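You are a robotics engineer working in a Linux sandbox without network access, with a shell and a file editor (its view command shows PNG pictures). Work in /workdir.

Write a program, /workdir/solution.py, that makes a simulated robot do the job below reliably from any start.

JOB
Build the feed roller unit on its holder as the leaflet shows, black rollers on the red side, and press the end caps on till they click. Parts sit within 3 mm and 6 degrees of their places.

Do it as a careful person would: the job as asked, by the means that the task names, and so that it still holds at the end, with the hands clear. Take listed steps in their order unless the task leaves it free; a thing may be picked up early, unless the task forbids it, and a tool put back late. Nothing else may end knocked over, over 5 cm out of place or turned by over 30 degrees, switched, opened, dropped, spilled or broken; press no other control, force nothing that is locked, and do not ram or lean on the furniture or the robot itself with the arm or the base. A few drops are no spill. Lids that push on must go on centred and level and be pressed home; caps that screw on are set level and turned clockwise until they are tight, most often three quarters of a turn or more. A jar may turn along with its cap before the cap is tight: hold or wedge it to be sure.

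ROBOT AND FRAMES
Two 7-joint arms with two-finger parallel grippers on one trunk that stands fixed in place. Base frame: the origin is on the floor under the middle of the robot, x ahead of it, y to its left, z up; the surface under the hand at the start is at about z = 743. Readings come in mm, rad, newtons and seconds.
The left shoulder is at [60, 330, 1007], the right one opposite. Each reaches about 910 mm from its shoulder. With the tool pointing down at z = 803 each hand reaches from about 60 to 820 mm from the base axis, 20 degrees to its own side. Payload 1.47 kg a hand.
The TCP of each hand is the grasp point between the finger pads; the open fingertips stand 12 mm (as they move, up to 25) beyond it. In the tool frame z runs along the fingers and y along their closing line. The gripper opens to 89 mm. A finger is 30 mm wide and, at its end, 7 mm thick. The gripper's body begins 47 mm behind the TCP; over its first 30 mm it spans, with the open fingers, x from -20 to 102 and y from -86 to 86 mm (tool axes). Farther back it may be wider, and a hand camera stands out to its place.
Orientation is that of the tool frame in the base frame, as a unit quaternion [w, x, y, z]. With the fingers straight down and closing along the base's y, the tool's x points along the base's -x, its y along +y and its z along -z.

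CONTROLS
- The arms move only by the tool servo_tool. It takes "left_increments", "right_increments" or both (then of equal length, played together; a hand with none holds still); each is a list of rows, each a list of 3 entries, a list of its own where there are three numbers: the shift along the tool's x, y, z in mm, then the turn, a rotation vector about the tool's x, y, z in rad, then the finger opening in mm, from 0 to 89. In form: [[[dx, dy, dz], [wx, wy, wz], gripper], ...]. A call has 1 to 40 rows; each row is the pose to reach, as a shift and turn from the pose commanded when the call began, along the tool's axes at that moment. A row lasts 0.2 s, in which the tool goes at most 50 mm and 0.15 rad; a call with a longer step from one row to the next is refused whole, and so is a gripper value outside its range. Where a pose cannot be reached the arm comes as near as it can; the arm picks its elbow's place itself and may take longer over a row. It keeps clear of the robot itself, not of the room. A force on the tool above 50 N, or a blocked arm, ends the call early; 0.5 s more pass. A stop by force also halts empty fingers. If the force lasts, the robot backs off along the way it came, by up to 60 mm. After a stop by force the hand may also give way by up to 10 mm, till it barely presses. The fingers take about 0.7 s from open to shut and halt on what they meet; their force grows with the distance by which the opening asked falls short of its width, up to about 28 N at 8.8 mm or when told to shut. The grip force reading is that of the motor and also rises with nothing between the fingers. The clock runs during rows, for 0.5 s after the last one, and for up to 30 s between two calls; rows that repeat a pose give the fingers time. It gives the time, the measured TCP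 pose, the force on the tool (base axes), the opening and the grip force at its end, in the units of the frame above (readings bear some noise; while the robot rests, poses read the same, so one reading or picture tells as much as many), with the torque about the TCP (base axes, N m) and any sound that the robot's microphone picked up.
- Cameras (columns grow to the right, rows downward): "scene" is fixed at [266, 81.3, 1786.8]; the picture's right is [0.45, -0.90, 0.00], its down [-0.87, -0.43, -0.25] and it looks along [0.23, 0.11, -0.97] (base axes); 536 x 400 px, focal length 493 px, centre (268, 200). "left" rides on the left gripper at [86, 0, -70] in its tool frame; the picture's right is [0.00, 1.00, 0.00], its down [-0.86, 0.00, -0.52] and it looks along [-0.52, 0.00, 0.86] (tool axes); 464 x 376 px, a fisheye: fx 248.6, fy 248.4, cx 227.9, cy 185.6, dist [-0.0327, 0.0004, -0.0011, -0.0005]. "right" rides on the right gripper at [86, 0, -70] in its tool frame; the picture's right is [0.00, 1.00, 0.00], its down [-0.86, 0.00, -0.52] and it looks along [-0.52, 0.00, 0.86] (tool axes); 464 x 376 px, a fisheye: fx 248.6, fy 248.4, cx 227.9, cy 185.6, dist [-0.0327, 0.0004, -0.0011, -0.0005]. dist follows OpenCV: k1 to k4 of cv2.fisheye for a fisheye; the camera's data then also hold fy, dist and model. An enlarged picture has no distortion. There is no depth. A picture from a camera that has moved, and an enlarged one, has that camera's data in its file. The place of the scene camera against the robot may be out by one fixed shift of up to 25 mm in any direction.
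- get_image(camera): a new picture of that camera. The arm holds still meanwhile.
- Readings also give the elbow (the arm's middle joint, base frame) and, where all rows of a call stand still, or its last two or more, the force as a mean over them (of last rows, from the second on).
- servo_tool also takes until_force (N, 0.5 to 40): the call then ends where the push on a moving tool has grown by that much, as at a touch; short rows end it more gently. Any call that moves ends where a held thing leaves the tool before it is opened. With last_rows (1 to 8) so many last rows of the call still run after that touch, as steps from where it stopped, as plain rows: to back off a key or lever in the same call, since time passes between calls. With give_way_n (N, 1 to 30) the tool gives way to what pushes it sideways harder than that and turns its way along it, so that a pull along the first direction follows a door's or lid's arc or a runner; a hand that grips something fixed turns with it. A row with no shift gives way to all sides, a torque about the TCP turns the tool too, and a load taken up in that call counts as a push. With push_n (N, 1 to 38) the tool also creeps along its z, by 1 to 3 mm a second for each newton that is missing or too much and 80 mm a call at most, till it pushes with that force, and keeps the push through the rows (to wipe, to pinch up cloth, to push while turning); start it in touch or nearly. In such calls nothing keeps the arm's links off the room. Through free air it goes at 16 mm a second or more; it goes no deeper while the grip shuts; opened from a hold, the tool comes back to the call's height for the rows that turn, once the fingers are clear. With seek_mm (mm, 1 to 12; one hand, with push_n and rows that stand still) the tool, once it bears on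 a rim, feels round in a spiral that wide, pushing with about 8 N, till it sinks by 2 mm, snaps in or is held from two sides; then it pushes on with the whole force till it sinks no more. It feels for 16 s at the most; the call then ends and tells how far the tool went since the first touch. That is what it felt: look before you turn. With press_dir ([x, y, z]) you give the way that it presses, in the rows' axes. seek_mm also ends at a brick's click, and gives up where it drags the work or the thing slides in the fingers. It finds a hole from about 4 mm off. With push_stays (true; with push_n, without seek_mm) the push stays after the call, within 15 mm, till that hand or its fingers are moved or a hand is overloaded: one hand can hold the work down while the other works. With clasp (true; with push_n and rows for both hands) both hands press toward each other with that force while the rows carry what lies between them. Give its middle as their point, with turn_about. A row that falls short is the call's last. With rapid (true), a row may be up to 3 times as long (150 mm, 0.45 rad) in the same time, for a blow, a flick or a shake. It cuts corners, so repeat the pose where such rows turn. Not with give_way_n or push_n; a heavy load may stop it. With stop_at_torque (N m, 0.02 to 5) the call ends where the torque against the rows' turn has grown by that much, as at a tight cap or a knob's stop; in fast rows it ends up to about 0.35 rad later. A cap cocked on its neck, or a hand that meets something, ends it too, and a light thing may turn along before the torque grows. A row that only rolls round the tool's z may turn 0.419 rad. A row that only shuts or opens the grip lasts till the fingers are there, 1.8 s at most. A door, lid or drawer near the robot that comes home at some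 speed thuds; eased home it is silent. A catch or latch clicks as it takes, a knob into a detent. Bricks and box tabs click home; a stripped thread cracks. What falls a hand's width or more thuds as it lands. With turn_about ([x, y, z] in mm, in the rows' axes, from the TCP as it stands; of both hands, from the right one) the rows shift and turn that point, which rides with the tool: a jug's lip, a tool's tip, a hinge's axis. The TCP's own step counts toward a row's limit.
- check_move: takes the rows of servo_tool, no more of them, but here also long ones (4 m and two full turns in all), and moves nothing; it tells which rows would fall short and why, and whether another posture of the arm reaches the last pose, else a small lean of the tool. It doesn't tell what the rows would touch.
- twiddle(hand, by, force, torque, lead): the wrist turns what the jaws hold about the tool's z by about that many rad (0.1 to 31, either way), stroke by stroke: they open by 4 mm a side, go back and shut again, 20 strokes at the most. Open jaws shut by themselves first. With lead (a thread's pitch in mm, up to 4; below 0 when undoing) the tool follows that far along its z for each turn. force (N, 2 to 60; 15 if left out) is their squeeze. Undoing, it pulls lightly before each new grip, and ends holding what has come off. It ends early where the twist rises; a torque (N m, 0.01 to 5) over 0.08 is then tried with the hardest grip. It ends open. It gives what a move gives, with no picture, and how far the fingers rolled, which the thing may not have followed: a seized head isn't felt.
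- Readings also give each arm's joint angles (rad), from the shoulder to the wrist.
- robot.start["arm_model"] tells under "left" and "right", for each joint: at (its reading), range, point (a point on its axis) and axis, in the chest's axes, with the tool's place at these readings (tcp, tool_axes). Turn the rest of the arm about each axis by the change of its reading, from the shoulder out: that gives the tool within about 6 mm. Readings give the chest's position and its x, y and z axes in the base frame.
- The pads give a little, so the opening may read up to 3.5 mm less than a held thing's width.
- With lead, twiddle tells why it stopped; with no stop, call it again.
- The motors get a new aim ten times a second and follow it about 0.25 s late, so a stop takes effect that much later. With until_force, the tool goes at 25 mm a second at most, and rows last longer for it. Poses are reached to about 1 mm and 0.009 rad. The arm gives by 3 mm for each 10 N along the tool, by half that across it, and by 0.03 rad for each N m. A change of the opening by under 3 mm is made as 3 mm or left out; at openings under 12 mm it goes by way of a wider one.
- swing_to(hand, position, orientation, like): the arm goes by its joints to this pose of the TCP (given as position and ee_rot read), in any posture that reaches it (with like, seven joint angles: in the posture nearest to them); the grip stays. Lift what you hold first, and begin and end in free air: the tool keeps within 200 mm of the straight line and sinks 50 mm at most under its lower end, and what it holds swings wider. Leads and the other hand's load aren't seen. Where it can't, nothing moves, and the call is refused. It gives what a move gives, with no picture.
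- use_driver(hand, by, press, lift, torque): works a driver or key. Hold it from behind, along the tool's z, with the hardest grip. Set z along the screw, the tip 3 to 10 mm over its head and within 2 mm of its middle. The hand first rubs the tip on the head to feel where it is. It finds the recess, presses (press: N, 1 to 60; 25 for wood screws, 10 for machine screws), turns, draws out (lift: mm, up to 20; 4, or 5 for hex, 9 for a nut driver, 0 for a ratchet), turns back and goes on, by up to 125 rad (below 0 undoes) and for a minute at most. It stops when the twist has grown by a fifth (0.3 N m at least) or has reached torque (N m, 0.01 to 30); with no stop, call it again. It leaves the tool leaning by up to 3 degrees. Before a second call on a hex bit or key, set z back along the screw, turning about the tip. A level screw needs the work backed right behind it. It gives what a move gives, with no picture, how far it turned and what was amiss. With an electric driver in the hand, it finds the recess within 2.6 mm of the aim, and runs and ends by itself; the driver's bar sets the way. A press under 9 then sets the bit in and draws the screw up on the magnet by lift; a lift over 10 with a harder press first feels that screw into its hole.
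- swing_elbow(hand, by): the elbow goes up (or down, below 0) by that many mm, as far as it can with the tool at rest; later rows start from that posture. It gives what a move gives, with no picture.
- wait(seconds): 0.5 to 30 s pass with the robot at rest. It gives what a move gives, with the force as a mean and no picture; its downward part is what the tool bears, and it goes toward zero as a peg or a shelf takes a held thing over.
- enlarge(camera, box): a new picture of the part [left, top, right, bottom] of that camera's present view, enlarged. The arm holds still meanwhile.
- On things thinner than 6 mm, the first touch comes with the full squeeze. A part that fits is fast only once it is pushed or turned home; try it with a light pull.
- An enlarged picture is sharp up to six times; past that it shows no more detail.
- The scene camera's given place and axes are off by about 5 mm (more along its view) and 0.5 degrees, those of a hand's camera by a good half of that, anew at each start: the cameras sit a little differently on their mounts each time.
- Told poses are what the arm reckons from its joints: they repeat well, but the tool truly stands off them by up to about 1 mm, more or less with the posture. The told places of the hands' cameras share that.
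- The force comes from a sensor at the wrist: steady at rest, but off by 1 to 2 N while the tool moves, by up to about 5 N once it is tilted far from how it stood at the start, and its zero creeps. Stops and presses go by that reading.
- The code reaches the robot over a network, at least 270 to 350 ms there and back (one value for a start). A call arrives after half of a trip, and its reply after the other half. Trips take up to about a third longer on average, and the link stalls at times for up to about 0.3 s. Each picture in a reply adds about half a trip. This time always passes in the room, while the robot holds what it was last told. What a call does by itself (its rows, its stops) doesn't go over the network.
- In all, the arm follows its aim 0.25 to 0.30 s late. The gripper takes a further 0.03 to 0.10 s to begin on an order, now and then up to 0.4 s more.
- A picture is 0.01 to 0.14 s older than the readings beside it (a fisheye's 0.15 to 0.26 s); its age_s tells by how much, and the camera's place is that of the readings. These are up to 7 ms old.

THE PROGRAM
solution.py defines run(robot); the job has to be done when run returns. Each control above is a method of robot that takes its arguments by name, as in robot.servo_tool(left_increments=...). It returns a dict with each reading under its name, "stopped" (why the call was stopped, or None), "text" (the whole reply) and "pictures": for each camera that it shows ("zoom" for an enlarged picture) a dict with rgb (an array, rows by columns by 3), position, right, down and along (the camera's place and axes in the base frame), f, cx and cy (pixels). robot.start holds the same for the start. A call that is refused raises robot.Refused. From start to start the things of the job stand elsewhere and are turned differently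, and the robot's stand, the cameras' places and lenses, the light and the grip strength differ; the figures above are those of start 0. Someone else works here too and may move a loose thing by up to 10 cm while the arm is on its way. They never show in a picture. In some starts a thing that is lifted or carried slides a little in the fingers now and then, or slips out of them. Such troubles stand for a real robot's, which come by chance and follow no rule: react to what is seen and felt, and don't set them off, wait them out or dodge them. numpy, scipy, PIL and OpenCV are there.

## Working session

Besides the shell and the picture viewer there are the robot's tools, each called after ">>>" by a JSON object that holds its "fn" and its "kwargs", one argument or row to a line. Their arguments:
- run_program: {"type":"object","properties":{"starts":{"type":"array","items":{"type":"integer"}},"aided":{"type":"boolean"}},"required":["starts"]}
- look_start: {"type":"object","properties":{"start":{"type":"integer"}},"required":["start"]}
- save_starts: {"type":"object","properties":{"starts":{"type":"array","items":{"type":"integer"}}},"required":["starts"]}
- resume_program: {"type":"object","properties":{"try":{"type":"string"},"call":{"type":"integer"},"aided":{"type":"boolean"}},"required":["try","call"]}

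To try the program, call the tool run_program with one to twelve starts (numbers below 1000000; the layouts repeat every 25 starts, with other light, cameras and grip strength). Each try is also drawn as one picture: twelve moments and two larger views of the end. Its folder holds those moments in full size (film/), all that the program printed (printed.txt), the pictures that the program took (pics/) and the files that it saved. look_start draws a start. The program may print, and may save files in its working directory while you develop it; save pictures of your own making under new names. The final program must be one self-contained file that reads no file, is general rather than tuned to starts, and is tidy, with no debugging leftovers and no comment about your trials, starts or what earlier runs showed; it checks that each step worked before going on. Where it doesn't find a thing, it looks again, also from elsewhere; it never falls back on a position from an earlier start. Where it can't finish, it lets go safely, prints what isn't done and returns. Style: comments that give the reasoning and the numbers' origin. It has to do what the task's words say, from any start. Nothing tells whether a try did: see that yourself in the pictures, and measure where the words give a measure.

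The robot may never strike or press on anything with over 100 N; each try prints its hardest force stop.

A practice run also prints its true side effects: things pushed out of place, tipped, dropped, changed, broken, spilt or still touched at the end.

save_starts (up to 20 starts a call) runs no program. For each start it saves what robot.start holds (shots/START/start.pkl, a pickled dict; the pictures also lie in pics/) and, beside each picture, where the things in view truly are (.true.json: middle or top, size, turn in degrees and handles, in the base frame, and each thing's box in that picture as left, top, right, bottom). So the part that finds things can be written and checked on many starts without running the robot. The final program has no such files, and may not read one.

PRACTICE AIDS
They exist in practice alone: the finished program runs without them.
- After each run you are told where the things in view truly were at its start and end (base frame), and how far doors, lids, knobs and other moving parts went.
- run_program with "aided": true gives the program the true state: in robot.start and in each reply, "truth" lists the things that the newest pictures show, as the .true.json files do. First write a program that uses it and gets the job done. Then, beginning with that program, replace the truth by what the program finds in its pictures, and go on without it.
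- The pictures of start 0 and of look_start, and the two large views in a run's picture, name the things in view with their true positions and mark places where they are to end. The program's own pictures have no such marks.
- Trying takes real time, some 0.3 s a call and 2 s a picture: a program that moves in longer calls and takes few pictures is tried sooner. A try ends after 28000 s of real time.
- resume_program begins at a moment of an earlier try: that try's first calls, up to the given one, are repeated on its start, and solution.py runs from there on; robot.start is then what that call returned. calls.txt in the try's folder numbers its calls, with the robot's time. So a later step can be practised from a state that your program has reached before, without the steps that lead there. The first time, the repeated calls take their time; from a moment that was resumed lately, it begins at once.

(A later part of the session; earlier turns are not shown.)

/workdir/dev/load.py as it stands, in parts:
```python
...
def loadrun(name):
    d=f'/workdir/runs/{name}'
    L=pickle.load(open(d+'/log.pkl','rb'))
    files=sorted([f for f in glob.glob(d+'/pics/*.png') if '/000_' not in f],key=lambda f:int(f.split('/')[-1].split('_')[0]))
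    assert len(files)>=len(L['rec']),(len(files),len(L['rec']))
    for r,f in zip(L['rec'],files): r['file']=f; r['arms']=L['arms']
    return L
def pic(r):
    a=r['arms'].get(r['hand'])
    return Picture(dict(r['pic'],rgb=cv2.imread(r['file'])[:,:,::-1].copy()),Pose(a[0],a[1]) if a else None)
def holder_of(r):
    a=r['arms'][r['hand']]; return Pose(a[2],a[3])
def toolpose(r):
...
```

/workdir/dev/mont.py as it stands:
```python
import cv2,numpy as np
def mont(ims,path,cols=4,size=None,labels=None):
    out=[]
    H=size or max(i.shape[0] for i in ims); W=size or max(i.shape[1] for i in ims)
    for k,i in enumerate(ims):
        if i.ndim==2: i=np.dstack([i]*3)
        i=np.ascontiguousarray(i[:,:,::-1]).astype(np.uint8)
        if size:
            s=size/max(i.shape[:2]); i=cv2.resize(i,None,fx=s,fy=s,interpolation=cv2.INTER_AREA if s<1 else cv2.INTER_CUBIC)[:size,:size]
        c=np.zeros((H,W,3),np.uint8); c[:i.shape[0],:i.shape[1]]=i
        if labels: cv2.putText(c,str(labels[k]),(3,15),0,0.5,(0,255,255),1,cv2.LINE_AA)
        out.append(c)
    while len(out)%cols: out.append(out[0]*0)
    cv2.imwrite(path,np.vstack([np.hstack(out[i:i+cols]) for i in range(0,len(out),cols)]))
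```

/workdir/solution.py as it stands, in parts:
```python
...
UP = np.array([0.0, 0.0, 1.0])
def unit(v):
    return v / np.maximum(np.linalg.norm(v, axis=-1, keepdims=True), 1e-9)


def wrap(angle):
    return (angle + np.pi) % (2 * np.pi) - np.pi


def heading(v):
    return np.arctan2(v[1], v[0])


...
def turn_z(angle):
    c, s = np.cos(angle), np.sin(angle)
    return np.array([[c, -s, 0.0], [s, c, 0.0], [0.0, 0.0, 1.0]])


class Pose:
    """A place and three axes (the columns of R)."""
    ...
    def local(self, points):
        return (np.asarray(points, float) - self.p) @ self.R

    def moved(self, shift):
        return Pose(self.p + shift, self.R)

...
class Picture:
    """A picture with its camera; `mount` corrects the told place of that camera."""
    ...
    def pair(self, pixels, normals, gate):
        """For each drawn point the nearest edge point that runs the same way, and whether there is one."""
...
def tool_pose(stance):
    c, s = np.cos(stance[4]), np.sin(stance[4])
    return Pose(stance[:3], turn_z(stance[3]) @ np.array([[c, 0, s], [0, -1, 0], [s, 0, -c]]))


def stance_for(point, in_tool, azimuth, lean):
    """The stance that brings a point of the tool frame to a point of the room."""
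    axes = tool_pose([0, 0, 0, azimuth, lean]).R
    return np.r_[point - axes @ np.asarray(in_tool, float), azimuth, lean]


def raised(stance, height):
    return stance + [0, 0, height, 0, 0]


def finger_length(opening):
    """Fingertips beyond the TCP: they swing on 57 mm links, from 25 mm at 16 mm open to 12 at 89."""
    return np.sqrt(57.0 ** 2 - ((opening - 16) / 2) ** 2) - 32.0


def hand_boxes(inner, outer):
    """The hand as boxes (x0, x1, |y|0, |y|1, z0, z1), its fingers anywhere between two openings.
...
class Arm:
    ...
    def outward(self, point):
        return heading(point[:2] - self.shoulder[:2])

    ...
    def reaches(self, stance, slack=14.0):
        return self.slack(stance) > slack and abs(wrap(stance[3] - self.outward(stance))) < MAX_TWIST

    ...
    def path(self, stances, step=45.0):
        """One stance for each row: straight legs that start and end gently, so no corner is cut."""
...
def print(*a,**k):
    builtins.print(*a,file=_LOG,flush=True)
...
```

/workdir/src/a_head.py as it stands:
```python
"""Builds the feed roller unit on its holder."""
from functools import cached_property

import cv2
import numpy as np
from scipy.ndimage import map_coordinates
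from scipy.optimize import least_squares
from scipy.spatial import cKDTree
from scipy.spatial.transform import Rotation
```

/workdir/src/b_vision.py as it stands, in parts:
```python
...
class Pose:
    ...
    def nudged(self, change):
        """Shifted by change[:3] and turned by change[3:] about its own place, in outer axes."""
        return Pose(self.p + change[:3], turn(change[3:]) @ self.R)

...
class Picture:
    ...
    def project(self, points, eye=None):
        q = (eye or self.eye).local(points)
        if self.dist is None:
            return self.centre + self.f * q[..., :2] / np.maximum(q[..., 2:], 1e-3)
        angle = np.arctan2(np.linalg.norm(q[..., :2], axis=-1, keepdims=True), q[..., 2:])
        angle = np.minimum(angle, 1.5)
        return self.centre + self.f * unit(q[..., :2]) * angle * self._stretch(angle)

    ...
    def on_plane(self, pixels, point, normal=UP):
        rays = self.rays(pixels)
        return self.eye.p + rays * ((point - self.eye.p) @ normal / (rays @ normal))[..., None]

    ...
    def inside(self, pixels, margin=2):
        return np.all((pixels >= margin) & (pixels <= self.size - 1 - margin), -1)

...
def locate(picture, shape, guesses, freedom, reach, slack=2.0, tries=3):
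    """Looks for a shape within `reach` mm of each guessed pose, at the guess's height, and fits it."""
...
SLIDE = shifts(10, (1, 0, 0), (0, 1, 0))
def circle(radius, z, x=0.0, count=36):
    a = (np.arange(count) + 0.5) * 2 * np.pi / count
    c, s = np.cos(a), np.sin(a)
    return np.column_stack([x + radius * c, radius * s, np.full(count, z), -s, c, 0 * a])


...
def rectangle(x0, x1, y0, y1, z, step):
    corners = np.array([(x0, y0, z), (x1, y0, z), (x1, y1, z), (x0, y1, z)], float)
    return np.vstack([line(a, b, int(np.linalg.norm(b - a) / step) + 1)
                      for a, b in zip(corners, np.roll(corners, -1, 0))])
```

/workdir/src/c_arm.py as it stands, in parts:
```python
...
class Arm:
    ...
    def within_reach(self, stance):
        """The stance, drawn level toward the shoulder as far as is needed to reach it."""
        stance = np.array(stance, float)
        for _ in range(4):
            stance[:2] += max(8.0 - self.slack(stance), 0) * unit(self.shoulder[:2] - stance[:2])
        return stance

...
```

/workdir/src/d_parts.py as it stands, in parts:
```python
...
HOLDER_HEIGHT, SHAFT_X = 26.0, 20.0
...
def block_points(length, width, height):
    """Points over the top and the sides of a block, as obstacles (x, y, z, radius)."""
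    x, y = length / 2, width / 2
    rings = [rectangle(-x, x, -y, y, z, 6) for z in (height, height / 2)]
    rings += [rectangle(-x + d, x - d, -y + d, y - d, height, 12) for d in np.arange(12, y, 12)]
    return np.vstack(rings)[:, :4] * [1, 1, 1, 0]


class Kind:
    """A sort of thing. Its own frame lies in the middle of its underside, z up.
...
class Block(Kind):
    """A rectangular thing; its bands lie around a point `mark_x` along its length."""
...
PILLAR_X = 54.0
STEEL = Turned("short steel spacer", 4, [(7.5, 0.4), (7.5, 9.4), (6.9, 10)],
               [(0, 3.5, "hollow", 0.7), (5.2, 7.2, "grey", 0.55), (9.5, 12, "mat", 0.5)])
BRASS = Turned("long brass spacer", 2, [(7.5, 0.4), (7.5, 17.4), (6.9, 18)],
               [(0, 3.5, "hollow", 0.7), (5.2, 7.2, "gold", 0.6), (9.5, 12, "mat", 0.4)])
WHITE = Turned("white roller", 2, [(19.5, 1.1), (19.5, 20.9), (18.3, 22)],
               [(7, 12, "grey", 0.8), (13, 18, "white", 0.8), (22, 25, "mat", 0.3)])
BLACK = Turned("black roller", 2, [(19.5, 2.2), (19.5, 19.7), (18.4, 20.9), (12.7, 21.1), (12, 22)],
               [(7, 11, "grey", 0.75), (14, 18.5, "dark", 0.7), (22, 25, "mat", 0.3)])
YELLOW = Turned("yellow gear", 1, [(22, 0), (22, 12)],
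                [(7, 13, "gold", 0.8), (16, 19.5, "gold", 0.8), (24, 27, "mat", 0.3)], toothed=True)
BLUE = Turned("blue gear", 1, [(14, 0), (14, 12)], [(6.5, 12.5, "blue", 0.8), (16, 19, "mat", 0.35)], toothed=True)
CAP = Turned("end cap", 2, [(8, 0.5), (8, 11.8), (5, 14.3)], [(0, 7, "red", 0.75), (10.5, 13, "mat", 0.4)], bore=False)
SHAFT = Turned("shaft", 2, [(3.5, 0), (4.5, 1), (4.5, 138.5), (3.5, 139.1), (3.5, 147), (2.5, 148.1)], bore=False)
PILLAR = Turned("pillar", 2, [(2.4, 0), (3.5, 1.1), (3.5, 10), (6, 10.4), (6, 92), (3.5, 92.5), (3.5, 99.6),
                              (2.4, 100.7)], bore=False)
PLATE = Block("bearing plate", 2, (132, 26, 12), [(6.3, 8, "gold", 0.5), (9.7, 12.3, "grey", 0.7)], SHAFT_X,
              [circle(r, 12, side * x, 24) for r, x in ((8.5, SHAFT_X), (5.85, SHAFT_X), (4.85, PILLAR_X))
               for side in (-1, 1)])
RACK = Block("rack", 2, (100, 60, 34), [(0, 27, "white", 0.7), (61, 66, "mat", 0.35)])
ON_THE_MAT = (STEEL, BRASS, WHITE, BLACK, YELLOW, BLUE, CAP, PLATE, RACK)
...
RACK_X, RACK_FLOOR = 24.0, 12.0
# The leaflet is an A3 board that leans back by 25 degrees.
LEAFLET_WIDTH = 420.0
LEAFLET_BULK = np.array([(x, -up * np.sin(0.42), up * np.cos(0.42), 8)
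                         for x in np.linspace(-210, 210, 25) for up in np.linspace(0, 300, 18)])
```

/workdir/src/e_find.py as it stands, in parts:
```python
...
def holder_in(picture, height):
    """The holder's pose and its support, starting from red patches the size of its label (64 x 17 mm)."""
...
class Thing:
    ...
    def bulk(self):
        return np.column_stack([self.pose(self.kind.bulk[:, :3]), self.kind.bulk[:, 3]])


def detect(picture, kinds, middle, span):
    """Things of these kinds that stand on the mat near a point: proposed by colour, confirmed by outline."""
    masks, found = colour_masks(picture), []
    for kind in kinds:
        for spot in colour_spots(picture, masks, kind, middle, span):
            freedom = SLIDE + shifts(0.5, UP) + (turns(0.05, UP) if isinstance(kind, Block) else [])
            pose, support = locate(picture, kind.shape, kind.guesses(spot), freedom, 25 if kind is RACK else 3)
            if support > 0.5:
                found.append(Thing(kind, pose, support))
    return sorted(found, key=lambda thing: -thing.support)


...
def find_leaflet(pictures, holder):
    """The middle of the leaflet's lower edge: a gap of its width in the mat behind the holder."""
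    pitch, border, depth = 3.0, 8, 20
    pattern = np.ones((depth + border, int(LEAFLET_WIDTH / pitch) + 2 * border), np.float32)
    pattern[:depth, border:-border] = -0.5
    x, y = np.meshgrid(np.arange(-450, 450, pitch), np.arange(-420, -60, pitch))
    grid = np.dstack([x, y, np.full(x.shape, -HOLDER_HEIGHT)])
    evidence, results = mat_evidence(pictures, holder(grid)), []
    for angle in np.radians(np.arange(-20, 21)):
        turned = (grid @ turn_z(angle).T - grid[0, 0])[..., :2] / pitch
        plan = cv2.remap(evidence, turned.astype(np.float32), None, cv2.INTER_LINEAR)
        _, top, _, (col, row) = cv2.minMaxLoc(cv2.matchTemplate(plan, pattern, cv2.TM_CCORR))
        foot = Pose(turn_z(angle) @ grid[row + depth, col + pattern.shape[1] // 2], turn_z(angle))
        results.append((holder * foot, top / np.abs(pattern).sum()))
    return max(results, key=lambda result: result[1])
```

```bash
cd /workdir && cat > build.sh <<'E'
#!/bin/sh
# with extra files: dev build; without: final build (lines ending in "# dev" are dropped)
cd /workdir
if [ $# -gt 0 ]; then cat src/*.py "$@" > solution.py; else cat src/*.py | grep -v '# dev$' > solution.py; fi
python3 -m py_compile solution.py; rm -rf __pycache__; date
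E
python3 - <<'E'
s=open('src/d_parts.py').read()
s+='''

# How high above a part's underside the fingers take it: flat parts by the fingertips' lower corner,
# clear of the mat; rods by the middle of the pads, with the rod's top clear of the palm.
GRIP_HEIGHT = {STEEL: 2.5, CAP: 2.5, PLATE: 3, YELLOW: 3, BLUE: 3, BRASS: 6, WHITE: 7, BLACK: 7,
               SHAFT: 112, PILLAR: 78}
HOLE_DEPTH, PIN_LENGTH = 20.0, 10.0
TIP_Z = SHAFT.height - HOLE_DEPTH


class Seat:
    """Where a part ends in the holder's frame, and how far it slides down to get there."""

    def __init__(self, kind, x, z, travel):
        self.kind, self.x, self.z, self.travel = kind, x, z, travel
        self.name = f"{kind.name} at {z:.0f} mm" + (" on the red side" if x > 0 else " on the plain side" if x else "")

    def pose(self, holder):
        return holder * Pose([self.x, 0, self.z])


def leaflet_seats():
    """The leaflet's steps 2 to 12. Of each pair, the first part goes on the red side."""
    seats, z = [Seat(SHAFT, x, -HOLE_DEPTH, HOLE_DEPTH) for x in (SHAFT_X, -SHAFT_X)], 0.0
    for kinds in ([PLATE], [STEEL, STEEL], [BLACK, WHITE], [BRASS, BRASS], [BLACK, WHITE], [STEEL, STEEL],
                  [PILLAR, PILLAR], [PLATE], [YELLOW, BLUE], [CAP, CAP]):
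        if PILLAR in kinds:
            seats += [Seat(PILLAR, x, PLATE.height - PIN_LENGTH, PIN_LENGTH) for x in (PILLAR_X, -PILLAR_X)]
        else:
            places = [0.0] if PLATE in kinds else [SHAFT_X, -SHAFT_X]
            seats += [Seat(kind, x, z, TIP_Z - z) for kind, x in zip(kinds, places)]
            z += kinds[0].height
    return seats
'''
s=s.replace('''# The leaflet is an A3''','''HOLDER = Block("holder", 1, (150, 80, HOLDER_HEIGHT), ())
# The leaflet is an A3''')
s=s.replace('''LEAFLET_WIDTH = 420.0
LEAFLET_BULK = np.array(''','''LEAFLET = Kind("leaflet", 1, 420.0, 272.0, ())
LEAFLET.bulk = np.array(''')
open('src/d_parts.py','w').write(s)
s=open('src/e_find.py').read()
s=s.replace('LEAFLET_WIDTH','LEAFLET.width')
s=s.replace('''            if support > 0.5:
                found''','''            if support > LEAST_SUPPORT.get(kind, 0.5):
                found''')
s=s.replace('''def detect(''','''# Parts of one colour show few of their edges; a rack is so plain that other things half match it.
LEAST_SUPPORT = {WHITE: 0.35, YELLOW: 0.3, BLUE: 0.3, CAP: 0.4, RACK: 0.75}


def detect(''')
open('src/e_find.py','w').write(s)
E
cat > src/f_plan.py <<'E'


# --------------------------------------------------------------------------------------
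# Planning
# --------------------------------------------------------------------------------------

LEANS = np.radians([0, 10, 20, 28, 35, 42])


class Hold:
    """A way to hold a part upright: the hand's lean and the part's origin in the tool frame."""

    def __init__(self, kind, lean, offset=0.0):
        self.kind, self.lean = kind, lean
        self.upright = tool_pose([0, 0, 0, 0, lean]).R.T
        ahead, _, up = self.upright.T
        tip = finger_length(kind.width)
        if kind.is_rod:
            self.origin = np.array([offset, 0, tip - 12]) - GRIP_HEIGHT[kind] * up
        else:
            # A leaning fingertip's edge slopes, so the part goes near its lower corner to be well covered.
            inset = min(15.0, 0.25 * kind.height / max(np.tan(lean), 1e-3))
            self.origin = np.array([-15, 0, tip]) + inset * ahead - GRIP_HEIGHT[kind] * up

    def stance(self, point, azimuth):
        return stance_for(point, self.origin, azimuth, self.lean)

    def stances(self, pose):
        """Round parts can be held from any side, a plate only across its width."""
        count = 2 if self.kind is PLATE else 24
        return [self.stance(pose.p, heading(pose.R[:, 0]) + 2 * np.pi * i / count) for i in range(count)]

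    def box(self):
        """The held part as one more box of the hand."""
        half = np.abs(self.kind.bulk[:, 0]).max() + self.kind.bulk[0, 3]
        corners = Pose(self.origin, self.upright)([(x, 0, z) for x in (-half, half) for z in (0, self.kind.height)])
        low, high = corners.min(0), corners.max(0)
        return np.array([low[0], high[0], 0, self.kind.width / 2, low[2], high[2]])


def holds(kind, lean):
    return [Hold(kind, lean, offset) for offset in ((0, -6, 6) if kind is PILLAR else (0,))]


class Option:
    """One way to take a part or to leave it. `fall` is how far it slides by itself once let go."""

    def __init__(self, cost, stance=None, opening=None, fall=0.0):
        self.cost, self.stance, self.opening, self.fall = cost, stance, opening, fall


def cheapest(options):
    return min(options, key=lambda option: option.cost, default=Option(np.inf))


class Plan:
    def __init__(self, arm, thing, hold, take, leave):
        self.arm, self.thing, self.hold, self.take, self.leave = arm, thing, hold, take, leave
        # Costs count in units of 10 degrees of lean.
        self.cost = take.cost + leave.cost + np.degrees(hold.lean) / 10


def strain(arm, stance):
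    """The cost of a stance that is far out, twisted, or cramped against the shoulder."""
    twist, slack = abs(wrap(stance[3] - arm.outward(stance))), arm.slack(stance)
    return (twist / 2.2) ** 4 + max(50 - slack, 0) / 25 + max(slack - 420, 0) / 15 + (500 - slack) / 600


def sighting_stance(arm, stance, seat):
    """Above the seat and aside, so that the camera sees past the held part to where it is to go."""
    above = raised(stance, seat.travel + 30)
    if not seat.kind.is_rod:
        ahead, aside, _ = turn_z(stance[3]).T
        above[:3] += 35 * np.copysign(1, aside @ (arm.shoulder - stance[:3])) * aside - 40 * ahead
    return above


class Scene:
    """What stands where, and how a hand gets about between it."""

    def __init__(self):
        self.table = 743.0  # as told, to some 10 mm, until the holder has been measured
        self.holder = None
        self.fixed = []  # the holder, the leaflet and what is built
        self.loose = []

    def obstacles(self, without=None):
        return np.vstack([np.zeros((0, 4))] + [t.bulk() for t in self.fixed + self.loose if t is not without])

    @staticmethod
    def clearance(arm, stance, boxes, obstacles):
        """The least gap between the obstacles and the hand's boxes or the forearm (65 mm in radius)."""
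        if not len(obstacles):
            return np.inf
        wrist = arm.wrist(stance)
        back, offsets = unit(arm.shoulder - wrist), obstacles[:, :3] - wrist
        along = np.clip(offsets @ back, 0, 200)
        gaps = np.linalg.norm(offsets - along[:, None] * back, axis=1) - 65
        near = np.linalg.norm(obstacles[:, :2] - stance[:2], axis=1) < 260
        points = tool_pose(stance).local(obstacles[near, :3])[:, None]
        points[..., 1] = np.abs(points[..., 1])
        outside = np.maximum(np.maximum(boxes[:, 0::2] - points, points - boxes[:, 1::2]), 0)
        gaps[near] = np.minimum(gaps[near], np.linalg.norm(outside, axis=2).min(1, initial=np.inf))
        return (gaps - obstacles[:, 3]).min()

    def at_mat(self, arm, hold, pose, obstacles):
        """The best way for a hand to get at a part with that pose on the mat or in its rack."""
        options, width = [], hold.kind.width
        for stance in hold.stances(pose):
            if arm.reaches(stance) and arm.reaches(raised(stance, 70), 8):
                for play in (22, 10):
                    gap = self.clearance(arm, stance, hand_boxes(width, width + play), obstacles)
                    if gap > 2.5:
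                        cost = strain(arm, stance) + max(20 - gap, 0) ** 2 / 100 + (22 - play) / 12
                        options.append(Option(cost, stance, width + play))
                    if gap > 20:
                        break
        return cheapest(options)

    def at_seat(self, arm, hold, seat, obstacles):
        """The best way to bring a part to its seat: as far down as the hand can follow it."""
        pose, width, options = seat.pose(arm.holder), hold.kind.width, []
        obstacles = obstacles[obstacles[:, 2] > pose.p[2] + 1]
        boxes = hand_boxes(width, width + 8)
        boxes[:5, 2] = max(width / 2, 11)  # a shaft that runs through the part clears the fingers' insides
        for stance in hold.stances(pose):
            if not (arm.reaches(stance) and arm.reaches(raised(stance, seat.travel + 20), 10)
                    and arm.slack(sighting_stance(arm, stance, seat)) > 0):
                continue
            # Rods have to be led all the way; other parts till they are well on the shaft.
            for fall in np.arange(0, 1 if hold.kind.is_rod else max(seat.travel - hold.kind.height - 12, 1), 4):
                gap = self.clearance(arm, raised(stance, fall), boxes, obstacles)
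                if gap > 4:
                    cost = strain(arm, raised(stance, seat.travel)) + fall / 20 + max(8 - gap, 0) / 10
                    options.append(Option(cost, stance, width + 8, fall))
                    break
        return cheapest(options)

    def plan(self, arms, things, seat):
        """The cheapest way for one hand to bring one of these things to the seat."""
        best, everything = Option(np.inf), self.obstacles()
        for lean in LEANS:
            if best.cost < np.degrees(lean) / 10 + 1:
                break
            for arm in arms:
                for hold in holds(seat.kind, lean):
                    takes = [(self.at_mat(arm, hold, t.pose, self.obstacles(t)), t) for t in things]
                    take, thing = min(takes, key=lambda pair: pair[0].cost)
                    if take.cost + np.degrees(lean) / 10 < best.cost:
                        leave = self.at_seat(arm, hold, seat, everything)
                        best = cheapest([best, Plan(arm, thing, hold, take, leave)])
        return best

    def free_spots(self, kind):
        """Poses on the mat with room around them, those that both arms reach well first."""
        obstacles, spots = self.obstacles(), []
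        length = np.abs(kind.bulk[:, 0]).max()
        for x in np.arange(-300, 301, 20):
            for y in np.arange(-100, 221, 20):
                pose = self.holder * Pose([x, y, -HOLDER_HEIGHT])
                room = min(np.linalg.norm(obstacles[:, :2] - pose([end, 0, 0])[:2], axis=1).min()
                           for end in (-length, 0, length)) - kind.width / 2
                if room > 25:
                    spots.append((np.hypot(pose.p[0] - 450, pose.p[1]) - 5 * min(room, 60), pose))
        return [pose for _, pose in sorted(spots, key=lambda spot: spot[0])]

    def plan_relay(self, arms, thing):
        """A way to bring a thing to a free spot, for when no one hand can take it all the way."""
        obstacles, plans = self.obstacles(thing), []
        spots = self.free_spots(thing.kind)[:60:6]
        for hold in (Hold(thing.kind, lean) for lean in LEANS):
            for arm in arms:
                take = self.at_mat(arm, hold, thing.pose, obstacles)
                if np.isfinite(take.cost):
                    leaves = (self.at_mat(arm, hold, spot, obstacles) for spot in spots)
                    leave = next((option for option in leaves if np.isfinite(option.cost)), Option(np.inf))
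                    plans.append(Plan(arm, thing, hold, take, leave))
        return cheapest(plans)

    def route(self, arm, start, goal, boxes):
        """Up, across and down, as low as keeps 25 mm from everything: a part that slips out falls less far."""
        obstacles, routes = self.obstacles(), []
        lowest = max(start[2], goal[2])
        for height in np.arange(lowest, max(self.table + 400, lowest + 1), 20):
            up, over = raised(start, height - start[2]), raised(goal, height - goal[2])
            gap = min(self.clearance(arm, s, boxes, obstacles) for s in arm.path([up, over], 20))
            # Straight up from where a hand may stand is free, unless the arm's reach bends the way.
            for end, top in ((start, up), (goal, over)):
                bent = [s for s in arm.path([end, top], 20) if np.linalg.norm(s[:2] - end[:2]) > 3]
                gap = min([gap] + [3 * self.clearance(arm, s, boxes, obstacles) for s in bent])
            routes.append((gap, [up, over, goal]))
            if gap >= 25:
                break
        return max(routes, key=lambda route: route[0])[1]
E
cat > dev/t_plan.py <<'E'
from load import *
import time
class FakeArm(Arm):
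    def __init__(s,side,H): s.side=side; s.sign=1 if side=='left' else -1; s.shoulder=np.array([60,330*s.sign,1007.]); s.holder=H
def scene_of(i):
    s=pickle.load(open(f'/workdir/shots/{i}/start.pkl','rb'))
    T=json.load(open(f'/workdir/shots/{i}/pics/000_scene.true.json'))['things']
    tz=T[2]['foot_top_z'][0]
    F=[holder_in(Picture(d),tz+26) for c,d in s['pictures'].items() if c!='scene']
    H=max(F,key=lambda f:f[1])[0]; H.p[2]=tz+26
    S=Scene(); S.table=tz; S.holder=H
    S.fixed=[Thing(HOLDER,H.moved(-26*UP)),Thing(LEAFLET,H*Pose([0,-230,-26]))]
    for t in T:
        k=[k for k in ON_THE_MAT+(SHAFT,PILLAR) if all(w in t['name'] for w in k.name.split())][0]
        S.loose.append(Thing(k,Pose([*t['centre'][:2],t['foot_top_z'][0]],turn_z(np.radians(t['yaw'])))))
    for a,b in ((0,1),(9,10)):
        d=S.loose[a].pose.p-S.loose[b].pose.p
        S.loose.append(Thing(RACK,Pose((S.loose[a].pose.p+S.loose[b].pose.p)/2-12*UP,turn_z(heading(d)))))
    return S,[FakeArm('left',H),FakeArm('right',H)]
if __name__=='__main__':
  for i in map(int,sys.argv[1:]):
    S,arms=scene_of(i); t0=time.time(); out=[]
    for seat in leaflet_seats():
        th=[t for t in S.loose if t.kind is seat.kind]
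        if th:
            p=S.plan(arms,th,seat)
            if np.isfinite(p.cost):
                out.append('%s%d/%d%s'%(p.arm.side[0],round(np.degrees(p.hold.lean)),p.leave.fall,'(%.0f)'%p.cost if p.cost>8 else '')); S.loose.remove(p.thing)
            else:
                r=S.plan_relay(arms,th[0]); out.append('RELAY %s %.1f'%(seat.kind.name[-6:],r.cost)); S.loose.remove(th[0])
        S.fixed.append(Thing(seat.kind,seat.pose(S.holder)))
    print(i,'%.0fs'%(time.time()-t0),' '.join(out),flush=True)
E
cd dev; (python3 t_plan.py $(seq 0 12) > ../tmp/o1 &  python3 t_plan.py $(seq 13 24) > ../tmp/o2; wait); cat ../tmp/o1 ../tmp/o2
```

```text
0 2s l0/0 r0/0 l0/60 l0/48 r0/48 l0/36 l0/36 l0/12 l0/0 r0/0 l0/0 l10/0 l0/0 r0/0 l0/0 l0/0
1 2s l0/0 r0/0 l0/60 l0/48 l0/48 l0/36 r0/36 l0/12 l0/0 l0/0 l10/0 l0/0 l0/0 r0/0 l0/0 l0/0
2 3s r0/0 l35/0 r0/60 r0/48 r0/48 r0/36 r0/36 r0/12 l20/0 r0/0 l20/0 RELAY spacer inf r0/0 r42/0 r0/0 r10/0
3 3s l0/0 r0/0 l0/60 l0/48 l42/0 l0/36 r10/32 RELAY spacer inf l0/0 r10/0 l10/0 r20/0 l0/0 r0/0 l0/0 l0/0
4 2s r0/0 r20/0 r0/60 r0/48 r42/0 r0/36 r0/36 r28/0 r0/0 r0/0 r0/0 r42/0(11) r0/0 r10/0 r0/0 r0/0
5 2s r0/0 l10/0 r0/60 r0/48 r0/48 r0/36 r0/36 r0/12 r0/0 r0/0 r0/0 r20/0 r0/0 r20/0 l42/0 r0/0
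6 2s l0/0 r20/0 l0/60 l0/48 l0/48 l0/36 r42/0 l0/12 l10/0 RELAY roller inf l10/0 l10/0 l0/0 r20/0 l0/0 l10/0
7 3s l10/0 r10/0 l0/60 l0/48 l0/48 l0/36 l0/36 l0/12 l0/0 l10/0 l0/0 l0/0 l10/0 r0/0 l20/0 l0/0
8 2s r0/0 l20/0 r0/60 r0/48 r10/44 r0/36 r0/36 r0/12 r0/0 r0/0 r0/0 r20/0 r0/0 r10/0 r0/0 r0/0
9 2s r0/0 r0/0 r0/60 r0/48 r0/48 l0/36 r0/36 l0/12 l0/0 r0/0 r0/0 r0/0 r0/0 r0/0 r0/0 r0/0
10 3s r0/0 l10/0 r0/60 r0/48 r0/48 l10/32 r0/36 r0/12 l0/0 r0/0 r0/0 RELAY spacer inf r0/0 l10/0 l0/0 l0/0
11 3s r0/0 r28/0 r0/60 r0/48 r0/48 r0/36 r0/36 r0/12 r20/0 r10/0 r0/0 RELAY spacer inf r0/0 r10/0 r0/0 l28/0
12 2s l0/0 r0/0 r0/60 l0/48 r0/48 l0/36 r0/36 r0/12 l0/0 r0/0 r20/0 r28/0 l0/0 r0/0 l0/0 l0/0
13 3s r0/0 l0/0 r0/60 r0/48 r0/48 r0/36 r0/36 r0/12 l0/0 r0/0 l0/0 r0/0 r0/0 r10/0 r0/0 r0/0
14 3s r0/0 l0/0 r0/60 l0/48 r0/48 l0/36 r0/36 r10/8 l0/0 r0/0 l0/0 r10/0 r0/0 l0/0 l0/0 l0/0
15 3s r10/0 l10/0 r0/60 r10/44 l42/0 l10/32 r0/36 r10/8 r10/0 r20/0 r20/0 RELAY spacer inf l10/0 r10/0 r0/0 l10/0
16 2s r0/0 r0/0 r0/60 r0/48 r0/48 l0/36 r0/36 r0/12 r0/0 r0/0 l0/0 l10/0 r0/0 r0/0 r0/0 r0/0
17 2s l0/0 r20/0 l0/60 l0/48 l0/48 l0/36 r10/32 l0/12 l0/0 l10/0 l10/0 r10/0 l0/0 r20/0 r10/0 l0/0
18 3s l0/0 r0/0 l0/60 l0/48 r0/48 l0/36 r0/36 l0/12 l0/0 RELAY roller inf l0/0 r10/0 l0/0 r0/0 l0/0 l0/0
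19 2s r0/0 r20/0 r0/60 r0/48 r0/48 r0/36 r0/36 r0/12 r10/0 r0/0 r0/0 RELAY spacer inf r0/0 r10/0 r0/0 r0/0
20 3s r0/0 l10/0 r0/60 l0/48 r0/48 l10/32 r0/36 l0/12 RELAY roller inf r0/0 r10/0 r0/0 r0/0 l10/0 r0/0 l0/0
21 3s l0/0 r0/0 r0/60 l0/48 l0/48 r0/36 l0/36 r0/12 l0/0 r0/0 l0/0 RELAY spacer inf l0/0 r0/0 l0/0 l0/0
22 3s r0/0 l0/0 r0/60 r0/48 r0/48 l0/36 r0/36 l35/0(8) l10/0 r0/0 r10/0 RELAY spacer inf l0/0 r0/0 l0/0 l0/0
23 3s l0/0 r20/0 l0/60 l0/48 l0/48 l0/36 r10/32 l20/4 l0/0 r10/0 l0/0 RELAY spacer inf l0/0 r20/0 RELAY  plate inf l0/0
24 2s l10/0 r10/0 l10/60 l10/44 r10/44 l10/32 r10/32 l10/8 l10/0 r20/0 r35/0 RELAY spacer inf l0/0 r0/0 l10/0 l10/0
```

```bash
cd /workdir/dev && cat > t_plan2.py <<'E'
from t_plan import *
for i in range(25):
    S,arms=scene_of(i)
    for t in S.loose:
        if t.kind is RACK: continue
        ob=S.obstacles(t)
        ok=[(a.side[0],round(np.degrees(l))) for l in LEANS for a in arms if np.isfinite(S.at_mat(a,Hold(t.kind,l),t.pose,ob).cost)]
        if not ok or ok[0][1]>=35:
            print(i,t.kind.name,t.pose.p,S.holder.local(t.pose.p).round(),[round(np.linalg.norm((t.pose.p-a.shoulder)[:2])) for a in arms],ok[:2],
               [round(max(a.slack(s) for a in arms for s in Hold(t.kind,l).stances(t.pose))) for l in np.radians([0,20,42,50,60])])
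E
python3 t_plan2.py
```

```text
3 long brass spacer [546.  78. 741.] [-12.  53. -26.] [547, 635] [] [177, 263, 319, 325, 326]
6 white roller [843. -77. 733.] [-260. -163.  -26.] [882, 823] [('r', 35), ('r', 42)] [-98, -10, 49, 60, 65]
10 short steel spacer [588.  21. 733.] [ 62.  48. -26.] [612, 634] [] [113, 193, 252, 259, 262]
18 white roller [760. -34. 748.] [ -92. -123.  -26.] [789, 760] [] [-35, 53, 113, 124, 129]
19 short steel spacer [ 588. -307.  742.] [-41.  57. -26.] [827, 529] [] [196, 276, 333, 339, 341]
21 short steel spacer [427. 123. 734.] [ 69.  48. -26.] [421, 583] [] [304, 382, 429, 430, 433]
22 short steel spacer [567. -78. 734.] [-64.  49. -26.] [651, 566] [] [159, 238, 295, 302, 302]
23 bearing plate [573. -16. 740.] [-67.  63. -26.] [619, 601] [] [123, 159, 197, 204, 208]
23 short steel spacer [669. 127. 740.] [ 57. -57. -26.] [642, 761] [] [83, 163, 224, 233, 236]
24 short steel spacer [738.   3. 734.] [ -1. -55. -26.] [753, 755] [] [-28, 52, 114, 126, 130]
```

```bash
cd /workdir/dev && cat > mk_scenes.py <<'E'
from load import *
out={}
for i in range(25):
    s=pickle.load(open(f'/workdir/shots/{i}/start.pkl','rb'))
    T=json.load(open(f'/workdir/shots/{i}/pics/000_scene.true.json'))['things']
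    tz=T[2]['foot_top_z'][0]
    TH=[]
    for t in T:
        k=[k for k in ON_THE_MAT+(SHAFT,PILLAR) if all(w in t['name'] for w in k.name.split())][0]
        TH.append(Thing(k,Pose([*t['centre'][:2],t['foot_top_z'][0]],turn_z(np.radians(t['yaw'])))))
    Hs=[];PP=[]
    for c,d in s['pictures'].items():
        p=Picture(d); obs=[]
        for t in TH:
            if t.kind in (PLATE,BLACK,WHITE) and p.inside(p.project(t.pose.p),15):
                q,sup=locate(p,t.kind.shape,[t.pose],SLIDE,35,1.2)
                if sup>0.5: obs.append((t.pose.p,p.project(q.p),q.p-t.pose.p))
        if len(obs)<2: continue
        med=np.median([o[2] for o in obs],0); obs=[o for o in obs if np.linalg.norm(o[2]-med)<10]
        if len(obs)<2: continue
        lk=np.array([10,10,10,.008,.008,.008])
        r=least_squares(lambda x:np.concatenate([p.project(o[0],p.told*Pose().nudged(x))-o[1] for o in obs]+[0.5*x/lk]),np.zeros(6),x_scale=lk)
        p=Picture(d,Pose().nudged(r.x)); PP.append(p)
        H,sup=holder_in(p,tz+26)
        if sup>0.85:
            H=Pose(p.on_plane(p.project(H.p),(tz+26)*UP),H.R); Hs.append((len(obs),H))
    H=max(Hs,key=lambda h:h[0])[1]
    lf,sc=find_leaflet(PP,H)
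    hb=Thing(HOLDER,H.moved(-26*UP)).bulk()
    g=sorted((round(cKDTree(hb[:,:2]).query(t.bulk()[:,:2])[0].min()),t.kind.name[:5]) for t in TH)[:2]
    g2=sorted((round(cKDTree(a.bulk()[:,:2]).query(b.bulk()[:,:2])[0].min()),a.kind.name[:5],b.kind.name[:5]) for n,a in enumerate(TH) for b in TH[:n])[:2]
    print(i,H.p.round(),[round(np.linalg.norm(h.p-H.p),1) for _,h in Hs],H.local(lf.p).round(),round(sc,2),g,g2)
    out[i]=(H.p,H.R,lf.p,lf.R)
pickle.dump(out,open('scenes.pkl','wb'))
E
python3 mk_scenes.py
```

```text
0 [556.  92. 769.] [np.float64(0.7), np.float64(1.0), np.float64(0.0)] [ -60. -212.  -26.] 0.9 [(22, 'white'), (41, 'beari')] [(40, 'short', 'short'), (48, 'pilla', 'shaft')]
1 [580.  63. 767.] [np.float64(1.2), np.float64(0.0), np.float64(0.7)] [ -26. -203.  -26.] 0.92 [(22, 'white'), (30, 'short')] [(28, 'black', 'short'), (40, 'white', 'beari')]
2 [681. -95. 760.] [np.float64(0.7), np.float64(0.0)] [ -78. -183.  -26.] 0.73 [(9, 'short'), (48, 'pilla')] [(28, 'beari', 'beari'), (29, 'yello', 'black')]
3 [599.  99. 767.] [np.float64(0.0), np.float64(0.7), np.float64(0.6)] [ -82. -219.  -26.] 0.9 [(8, 'black'), (8, 'long ')] [(30, 'black', 'black'), (41, 'beari', 'long ')]
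4 [ 664. -192.  761.] [np.float64(0.5), np.float64(0.0)] [-126. -179.  -26.] 0.59 [(12, 'black'), (12, 'white')] [(20, 'short', 'beari'), (33, 'yello', 'black')]
5 [ 619. -108.  767.] [np.float64(0.0), np.float64(0.2)] [ -94. -204.  -26.] 0.91 [(12, 'beari'), (17, 'short')] [(26, 'beari', 'short'), (26, 'short', 'beari')]
6 [627. 138. 759.] [np.float64(0.0), np.float64(0.7), np.float64(0.2)] [ -27. -218.  -26.] 0.91 [(4, 'white'), (20, 'beari')] [(41, 'white', 'yello'), (44, 'white', 'short')]
7 [649.  62. 767.] [np.float64(0.0), np.float64(0.7)] [ -33. -189.  -26.] 0.69 [(28, 'short'), (29, 'beari')] [(25, 'short', 'beari'), (31, 'white', 'short')]
8 [ 583. -160.  765.] [np.float64(0.6), np.float64(0.0), np.float64(0.5)] [ -97. -200.  -26.] 0.95 [(6, 'white'), (22, 'short')] [(24, 'beari', 'short'), (38, 'short', 'black')]
9 [562. -84. 775.] [np.float64(0.0), np.float64(0.9), np.float64(0.7)] [ -76. -210.  -26.] 0.95 [(50, 'pilla'), (60, 'short')] [(24, 'white', 'short'), (42, 'short', 'white')]
10 [634. -45. 759.] [np.float64(1.3), np.float64(0.0), np.float64(1.5)] [  33. -199.  -26.] 0.93 [(5, 'short'), (29, 'short')] [(28, 'short', 'long '), (41, 'short', 'short')]
11 [ 659. -150.  771.] [np.float64(0.0), np.float64(0.9)] [ -31. -201.  -26.] 0.9 [(13, 'short'), (29, 'short')] [(31, 'black', 'beari'), (38, 'short', 'white')]
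12 [631.  -2. 759.] [np.float64(0.5), np.float64(0.0), np.float64(0.7)] [  62. -212.  -26.] 0.93 [(24, 'yello'), (48, 'long ')] [(48, 'pilla', 'shaft'), (48, 'pilla', 'shaft')]
13 [ 570. -100.  768.] [np.float64(0.2), np.float64(0.0), np.float64(1.0)] [-111. -186.  -26.] 0.87 [(41, 'yello'), (42, 'short')] [(30, 'beari', 'short'), (33, 'short', 'beari')]
14 [582.  -9. 773.] [np.float64(0.0), np.float64(0.9), np.float64(2.2)] [  17. -222.  -26.] 0.88 [(35, 'short'), (49, 'short')] [(19, 'short', 'short'), (25, 'black', 'beari')]
15 [672. -47. 772.] [np.float64(0.0)] [ -78. -222.  -26.] 0.9 [(2, 'white'), (8, 'short')] [(38, 'yello', 'beari'), (42, 'short', 'beari')]
16 [ 566. -113.  768.] [np.float64(0.0), np.float64(0.9), np.float64(0.5)] [   6. -206.  -26.] 0.93 [(13, 'black'), (38, 'short')] [(28, 'beari', 'beari'), (34, 'white', 'beari')]
17 [642.  68. 767.] [np.float64(2.6), np.float64(0.0), np.float64(0.7)] [  14. -207.  -26.] 0.92 [(4, 'black'), (26, 'short')] [(44, 'long ', 'black'), (47, 'pilla', 'shaft')]
18 [623.  24. 774.] [np.float64(0.0), np.float64(0.3), np.float64(1.7)] [ 106. -188.  -26.] 0.87 [(20, 'short'), (30, 'short')] [(27, 'short', 'beari'), (30, 'beari', 'short')]
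19 [ 645. -273.  768.] [np.float64(0.0)] [ -60. -216.  -26.] 0.93 [(3, 'short'), (34, 'short')] [(40, 'white', 'yello'), (44, 'yello', 'long ')]
20 [613. -38. 772.] [np.float64(0.4), np.float64(1.2), np.float64(0.0)] [  26. -208.  -26.] 0.92 [(1, 'black'), (32, 'white')] [(48, 'pilla', 'shaft'), (49, 'pilla', 'shaft')]
21 [483.  59. 760.] [np.float64(2.6), np.float64(2.0), np.float64(0.0)] [ -24. -177.  -26.] 0.92 [(6, 'short'), (25, 'short')] [(27, 'yello', 'long '), (33, 'long ', 'black')]
22 [620. -21. 760.] [np.float64(0.8), np.float64(0.6), np.float64(0.0)] [ -88. -197.  -26.] 0.92 [(1, 'short'), (28, 'long ')] [(24, 'long ', 'short'), (36, 'beari', 'yello')]
23 [620.  60. 766.] [np.float64(0.0), np.float64(1.8)] [ -28. -208.  -26.] 0.84 [(4, 'beari'), (13, 'short')] [(32, 'black', 'short'), (40, 'long ', 'short')]
24 [688.  -1. 760.] [np.float64(0.0)] [  10. -189.  -26.] 0.93 [(3, 'short'), (6, 'black')] [(24, 'beari', 'beari'), (27, 'black', 'beari')]
```

```bash
cd /workdir && python3 - <<'E'
s=open('src/f_plan.py').read()
s=s.replace('''LEANS = np.radians([0, 10, 20, 28, 35, 42])''','''LEANS = np.radians([0, 7, 14, 21, 28, 35, 42])''')
s=s.replace('''        self.kind, self.lean = kind, lean
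''','''        self.kind, self.lean = kind, lean
        # Costs count in units of 10 degrees of lean.
        self.cost = np.degrees(lean) / 10 + abs(offset) / (20 if kind is PLATE else 6)
''')
s=s.replace('''            inset = min(15.0, 0.25 * kind.height / max(np.tan(lean), 1e-3))
''','''            inset = min(15.0 + offset, 0.25 * kind.height / max(np.tan(lean), 1e-3))
''')
s=s.replace('''            self.origin = np.array([-15, 0, tip]) + inset * ahead''','''            if kind is PLATE:
                inset = min(15.0, 0.25 * kind.height / max(np.tan(lean), 1e-3)) + offset
            self.origin = np.array([-15, 0, tip]) + inset * ahead''')
s=s.replace('''    def stances(self, pose):
        """Round parts can be held from any side, a plate only across its width."""
        count = 2 if self.kind is PLATE else 24
        return [self.stance(pose.p, heading(pose.R[:, 0]) + 2 * np.pi * i / count) for i in range(count)]
''','''    def stances(self, pose, holder):
        """A plate is held across its width; a round part from any side, square to the holder among them."""
        count, axes = (2, pose.R) if self.kind is PLATE else (24, holder.R)
        return [self.stance(pose.p, heading(axes[:, 0]) + 2 * np.pi * i / count) for i in range(count)]
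''')
s=s.replace('hold.stances(pose)','hold.stances(pose, self.holder)')
s=s.replace('''def holds(kind, lean):
    return [Hold(kind, lean, offset) for offset in ((0, -6, 6) if kind is PILLAR else (0,))]
''','''def holds(kind, offsets):
    return sorted((Hold(kind, lean, offset) for lean in LEANS for offset in offsets), key=lambda hold: hold.cost)
''')
s=s.replace('''        # Costs count in units of 10 degrees of lean.
        self.cost = take.cost + leave.cost + np.degrees(hold.lean) / 10''','''        self.cost = hold.cost + take.cost + leave.cost''')
s=s.replace('''            if arm.reaches(stance) and arm.reaches(raised(stance, 70), 8):''','''            if arm.reaches(stance, 6) and arm.reaches(raised(stance, 60 if hold.kind.is_rod else 30), 4):''')
s=s.replace('''                    if gap > 2.5:
                        cost = strain(arm, stance) + max(20 - gap, 0) ** 2 / 100 + (22 - play) / 12''','''                    if gap > 0.8:
                        cost = strain(arm, stance) + 12 / min(gap, 20) - 0.6 + (22 - play) / 12''')
old=s[s.index('        best, everything = Option'):s.index('    def free_spots')]
s=s.replace(old,'''        best, everything = Option(np.inf), self.obstacles()
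        others = [self.obstacles(thing) for thing in things]
        for hold in holds(seat.kind, (0, -6, 6) if seat.kind is PILLAR else (0,)):
            for arm in arms:
                if hold.cost + 0.5 < best.cost:
                    take, thing = min(((self.at_mat(arm, hold, t.pose, o), t) for t, o in zip(things, others)),
                                      key=lambda pair: pair[0].cost)
                    if hold.cost + take.cost < best.cost:
                        best = cheapest([best, Plan(arm, thing, hold, take, self.at_seat(arm, hold, seat, everything))])
        return best

    def awkward(self, arms, seats):
        """Rehearses the build and gives the things that no hand could fetch well when their turn comes."""
        trial, things = copy(self), []
        for seat in seats:
            stock = [thing for thing in trial.loose if thing.kind is seat.kind]
            if stock:
                plan = trial.plan(arms, stock, seat)
                used = plan.thing if np.isfinite(plan.cost) else stock[0]
                things += [used] * int(plan.cost > AWKWARD and not seat.kind.is_rod)
                trial.loose = [thing for thing in trial.loose if thing is not used]
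            trial.fixed = trial.fixed + [Thing(seat.kind, seat.pose(self.holder))]
        return things

''')
old=s[s.index('        obstacles, plans = self.obstacles(thing), []'):s.index('    def route')]
s=s.replace(old,'''        best, obstacles = Option(np.inf), self.obstacles(thing)
        spots = self.free_spots(thing.kind)[:60:6]
        # By the very edge of the fingers, a part can be taken even from right beside the holder.
        for hold in holds(thing.kind, (0, -20, 20, -40, 40) if thing.kind is PLATE else (0, -6, 6, -9, 9, -12, 12)):
            for arm in arms:
                take = self.at_mat(arm, hold, thing.pose, obstacles) if hold.cost < best.cost else best
                if hold.cost + take.cost < best.cost:
                    leaves = (self.at_mat(arm, hold, spot, obstacles) for spot in spots)
                    leave = next((option for option in leaves if option.cost < 3), Option(np.inf))
                    best = cheapest([best, Plan(arm, thing, hold, take, leave)])
        return best

''')
s=s.replace('''

class Hold:''','''AWKWARD = 7.0  # a plan that costs more is not worth it: the part is moved to a free spot first


class Hold:''',1)
open('src/f_plan.py','w').write(s)
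s=open('src/a_head.py').read()
s=s.replace('from functools','from copy import copy\nfrom functools')
open('src/a_head.py','w').write(s)
s=open('src/c_arm.py').read()
s=s.replace('max(8.0 - self.slack(stance), 0)','max(4.0 - self.slack(stance), 0)')
open('src/c_arm.py','w').write(s)
s=open('src/d_parts.py').read()
s=s.replace('''rings = [rectangle(-x, x, -y, y, z, 6) for z in (height, height / 2)]''','''rings = [rectangle(-x, x, -y, y, z, step) for z, step in ((height, 2.5), (height / 2, 8))]''')
s=s.replace('''# The leaflet is an A3''','''HOLDER.bulk = np.vstack([HOLDER.bulk] + [block_points(22, 24, 8) + [x, 0, 0, 0] for x in (-86, 86)])  # its lugs
# The leaflet is an A3''')
open('src/d_parts.py','w').write(s)
s=open('dev/t_plan.py').read()
old=s[s.index('    F=[holder_in'):s.index('    S=Scene')]
s=s.replace(old,"    a=pickle.load(open('/workdir/dev/scenes.pkl','rb'))[i]; H=Pose(a[0],a[1])\n").replace('H*Pose([0,-230,-26])','Pose(a[2],a[3])')
s=s.replace('''    for seat in leaflet_seats():
''','''    for t in S.awkward(arms,leaflet_seats()):
        r=S.plan_relay(arms,t); out.append('[%s %s %.1f'%(t.kind.name[:5],S.holder.local(t.pose.p)[:2].round(),r.cost))
        if np.isfinite(r.cost):
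            t.pose=tool_pose(r.leave.stance)*Pose(r.hold.origin,r.hold.upright); out[-1]+=' %s%d x%.0f]'%(r.arm.side[0],round(np.degrees(r.hold.lean)),r.hold.origin[0])
    for seat in leaflet_seats():
''').replace('p.cost>8','p.cost>6')
open('dev/t_plan.py','w').write(s)
E
cd dev; (python3 t_plan.py $(seq 0 12) > ../tmp/o1 &  python3 t_plan.py $(seq 13 24) > ../tmp/o2; wait); cat ../tmp/o1 ../tmp/o2 | sed 's/ [lr]0\/[0-9]*\b//g'
python3 -c "
from load import *
L=loadrun('008_start0')
r=[r for r in L['rec'] if r['tag']=='cal'][3]
p=pic(r);H=holder_of(r)
im=cv2.resize(p.rgb,None,fx=2,fy=2)
for x,y in p.project(Thing(HOLDER,H.moved(-26*UP)).bulk()[:,:3]): cv2.circle(im,(int(2*x+1),int(2*y+1)),1,(255,255,0),-1)
mont([im],'/workdir/tmp/a.png',1,700)"
```

```text
0 9s l7/0
1 10s l7/0
2 10s [short [ 90. -43.] 6.8 r14 x-13] l35/0 r7/44 r7/16 l21/0 r7/0 r21/0 r21/0(6) r7/0
3 10s [long  [-12.  55.] 3.4 l0 x9] r7/0 l42/0(6) r7/32 r7/0 l7/0 r28/0
4 10s [short [  8. -83.] 5.7 r7 x-0] r21/0 r35/0 r21/0 r7/0
5 8s [beari [-5. 79.] 3.8 r0 x-20] l14/0 r28/0(7) r21/0
6 7s [white [-15. -63.] 2.3 l0 x0] r14/0 l7/0 r28/0(6) l14/0 l14/0 l14/0 l7/0
7 10s l7/0 r7/0 l7/60(6) l7/0 l7/0 l7/0 r7/0 l14/0
8 9s l14/0 r7/0 r14/0
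9 9s r7/0
10 11s [short [62. 51.] 4.1 l0 x9] l7/0 l7/32 l7/0 l7/0 l7/0
11 9s [short [-43.  61.] 2.4 r0 x6] r28/0 r21/0 r14/0 r14/0 l28/0
12 7s r21/0 r35/0(7)
13 11s l7/0 r7/0 r14/0
14 9s r14/8 r7/0
15 10s [short [ 78. -54.] 6.2 l7 x-9] r7/0 l14/0 r7/52 l14/28 r7/32 r7/16 r7/0 r7/0 l14/0 r14/0 l7/0 r7/0 l14/0
16 10s r7/0 l7/0
17 7s r14/0 r14/28 l14/0 r7/0 r14/0 r14/0
18 11s r14/0(7) l7/0
19 7s [short [-45.  50.] 4.2 r0 x12] r21/0 r14/0 r7/0
20 10s [black [ 21. -60.] 3.6 l7 x-7] l7/0 r7/0 l7/0
21 12s [short [67. 53.] 3.5 l0 x12] l7/0 r14/0
22 11s [short [-63.  46.] 5.8 r0 x12] l14/0 r14/0
23 9s [short [ 57. -60.] 2.7 l0 x-6] [beari [-66.  60.] 3.5 r0 x40] r21/0 r7/32 l21/4 r7/0 r21/0
24 10s [short [ -1. -50.] 14.0 l14 x-13] l7/0 r7/0 l14/60(7) l7/44 r14/44 l7/32 r14/28 l14/8 l7/0 r14/0 r14/0 r28/0(7) l14/0 l7/0
```

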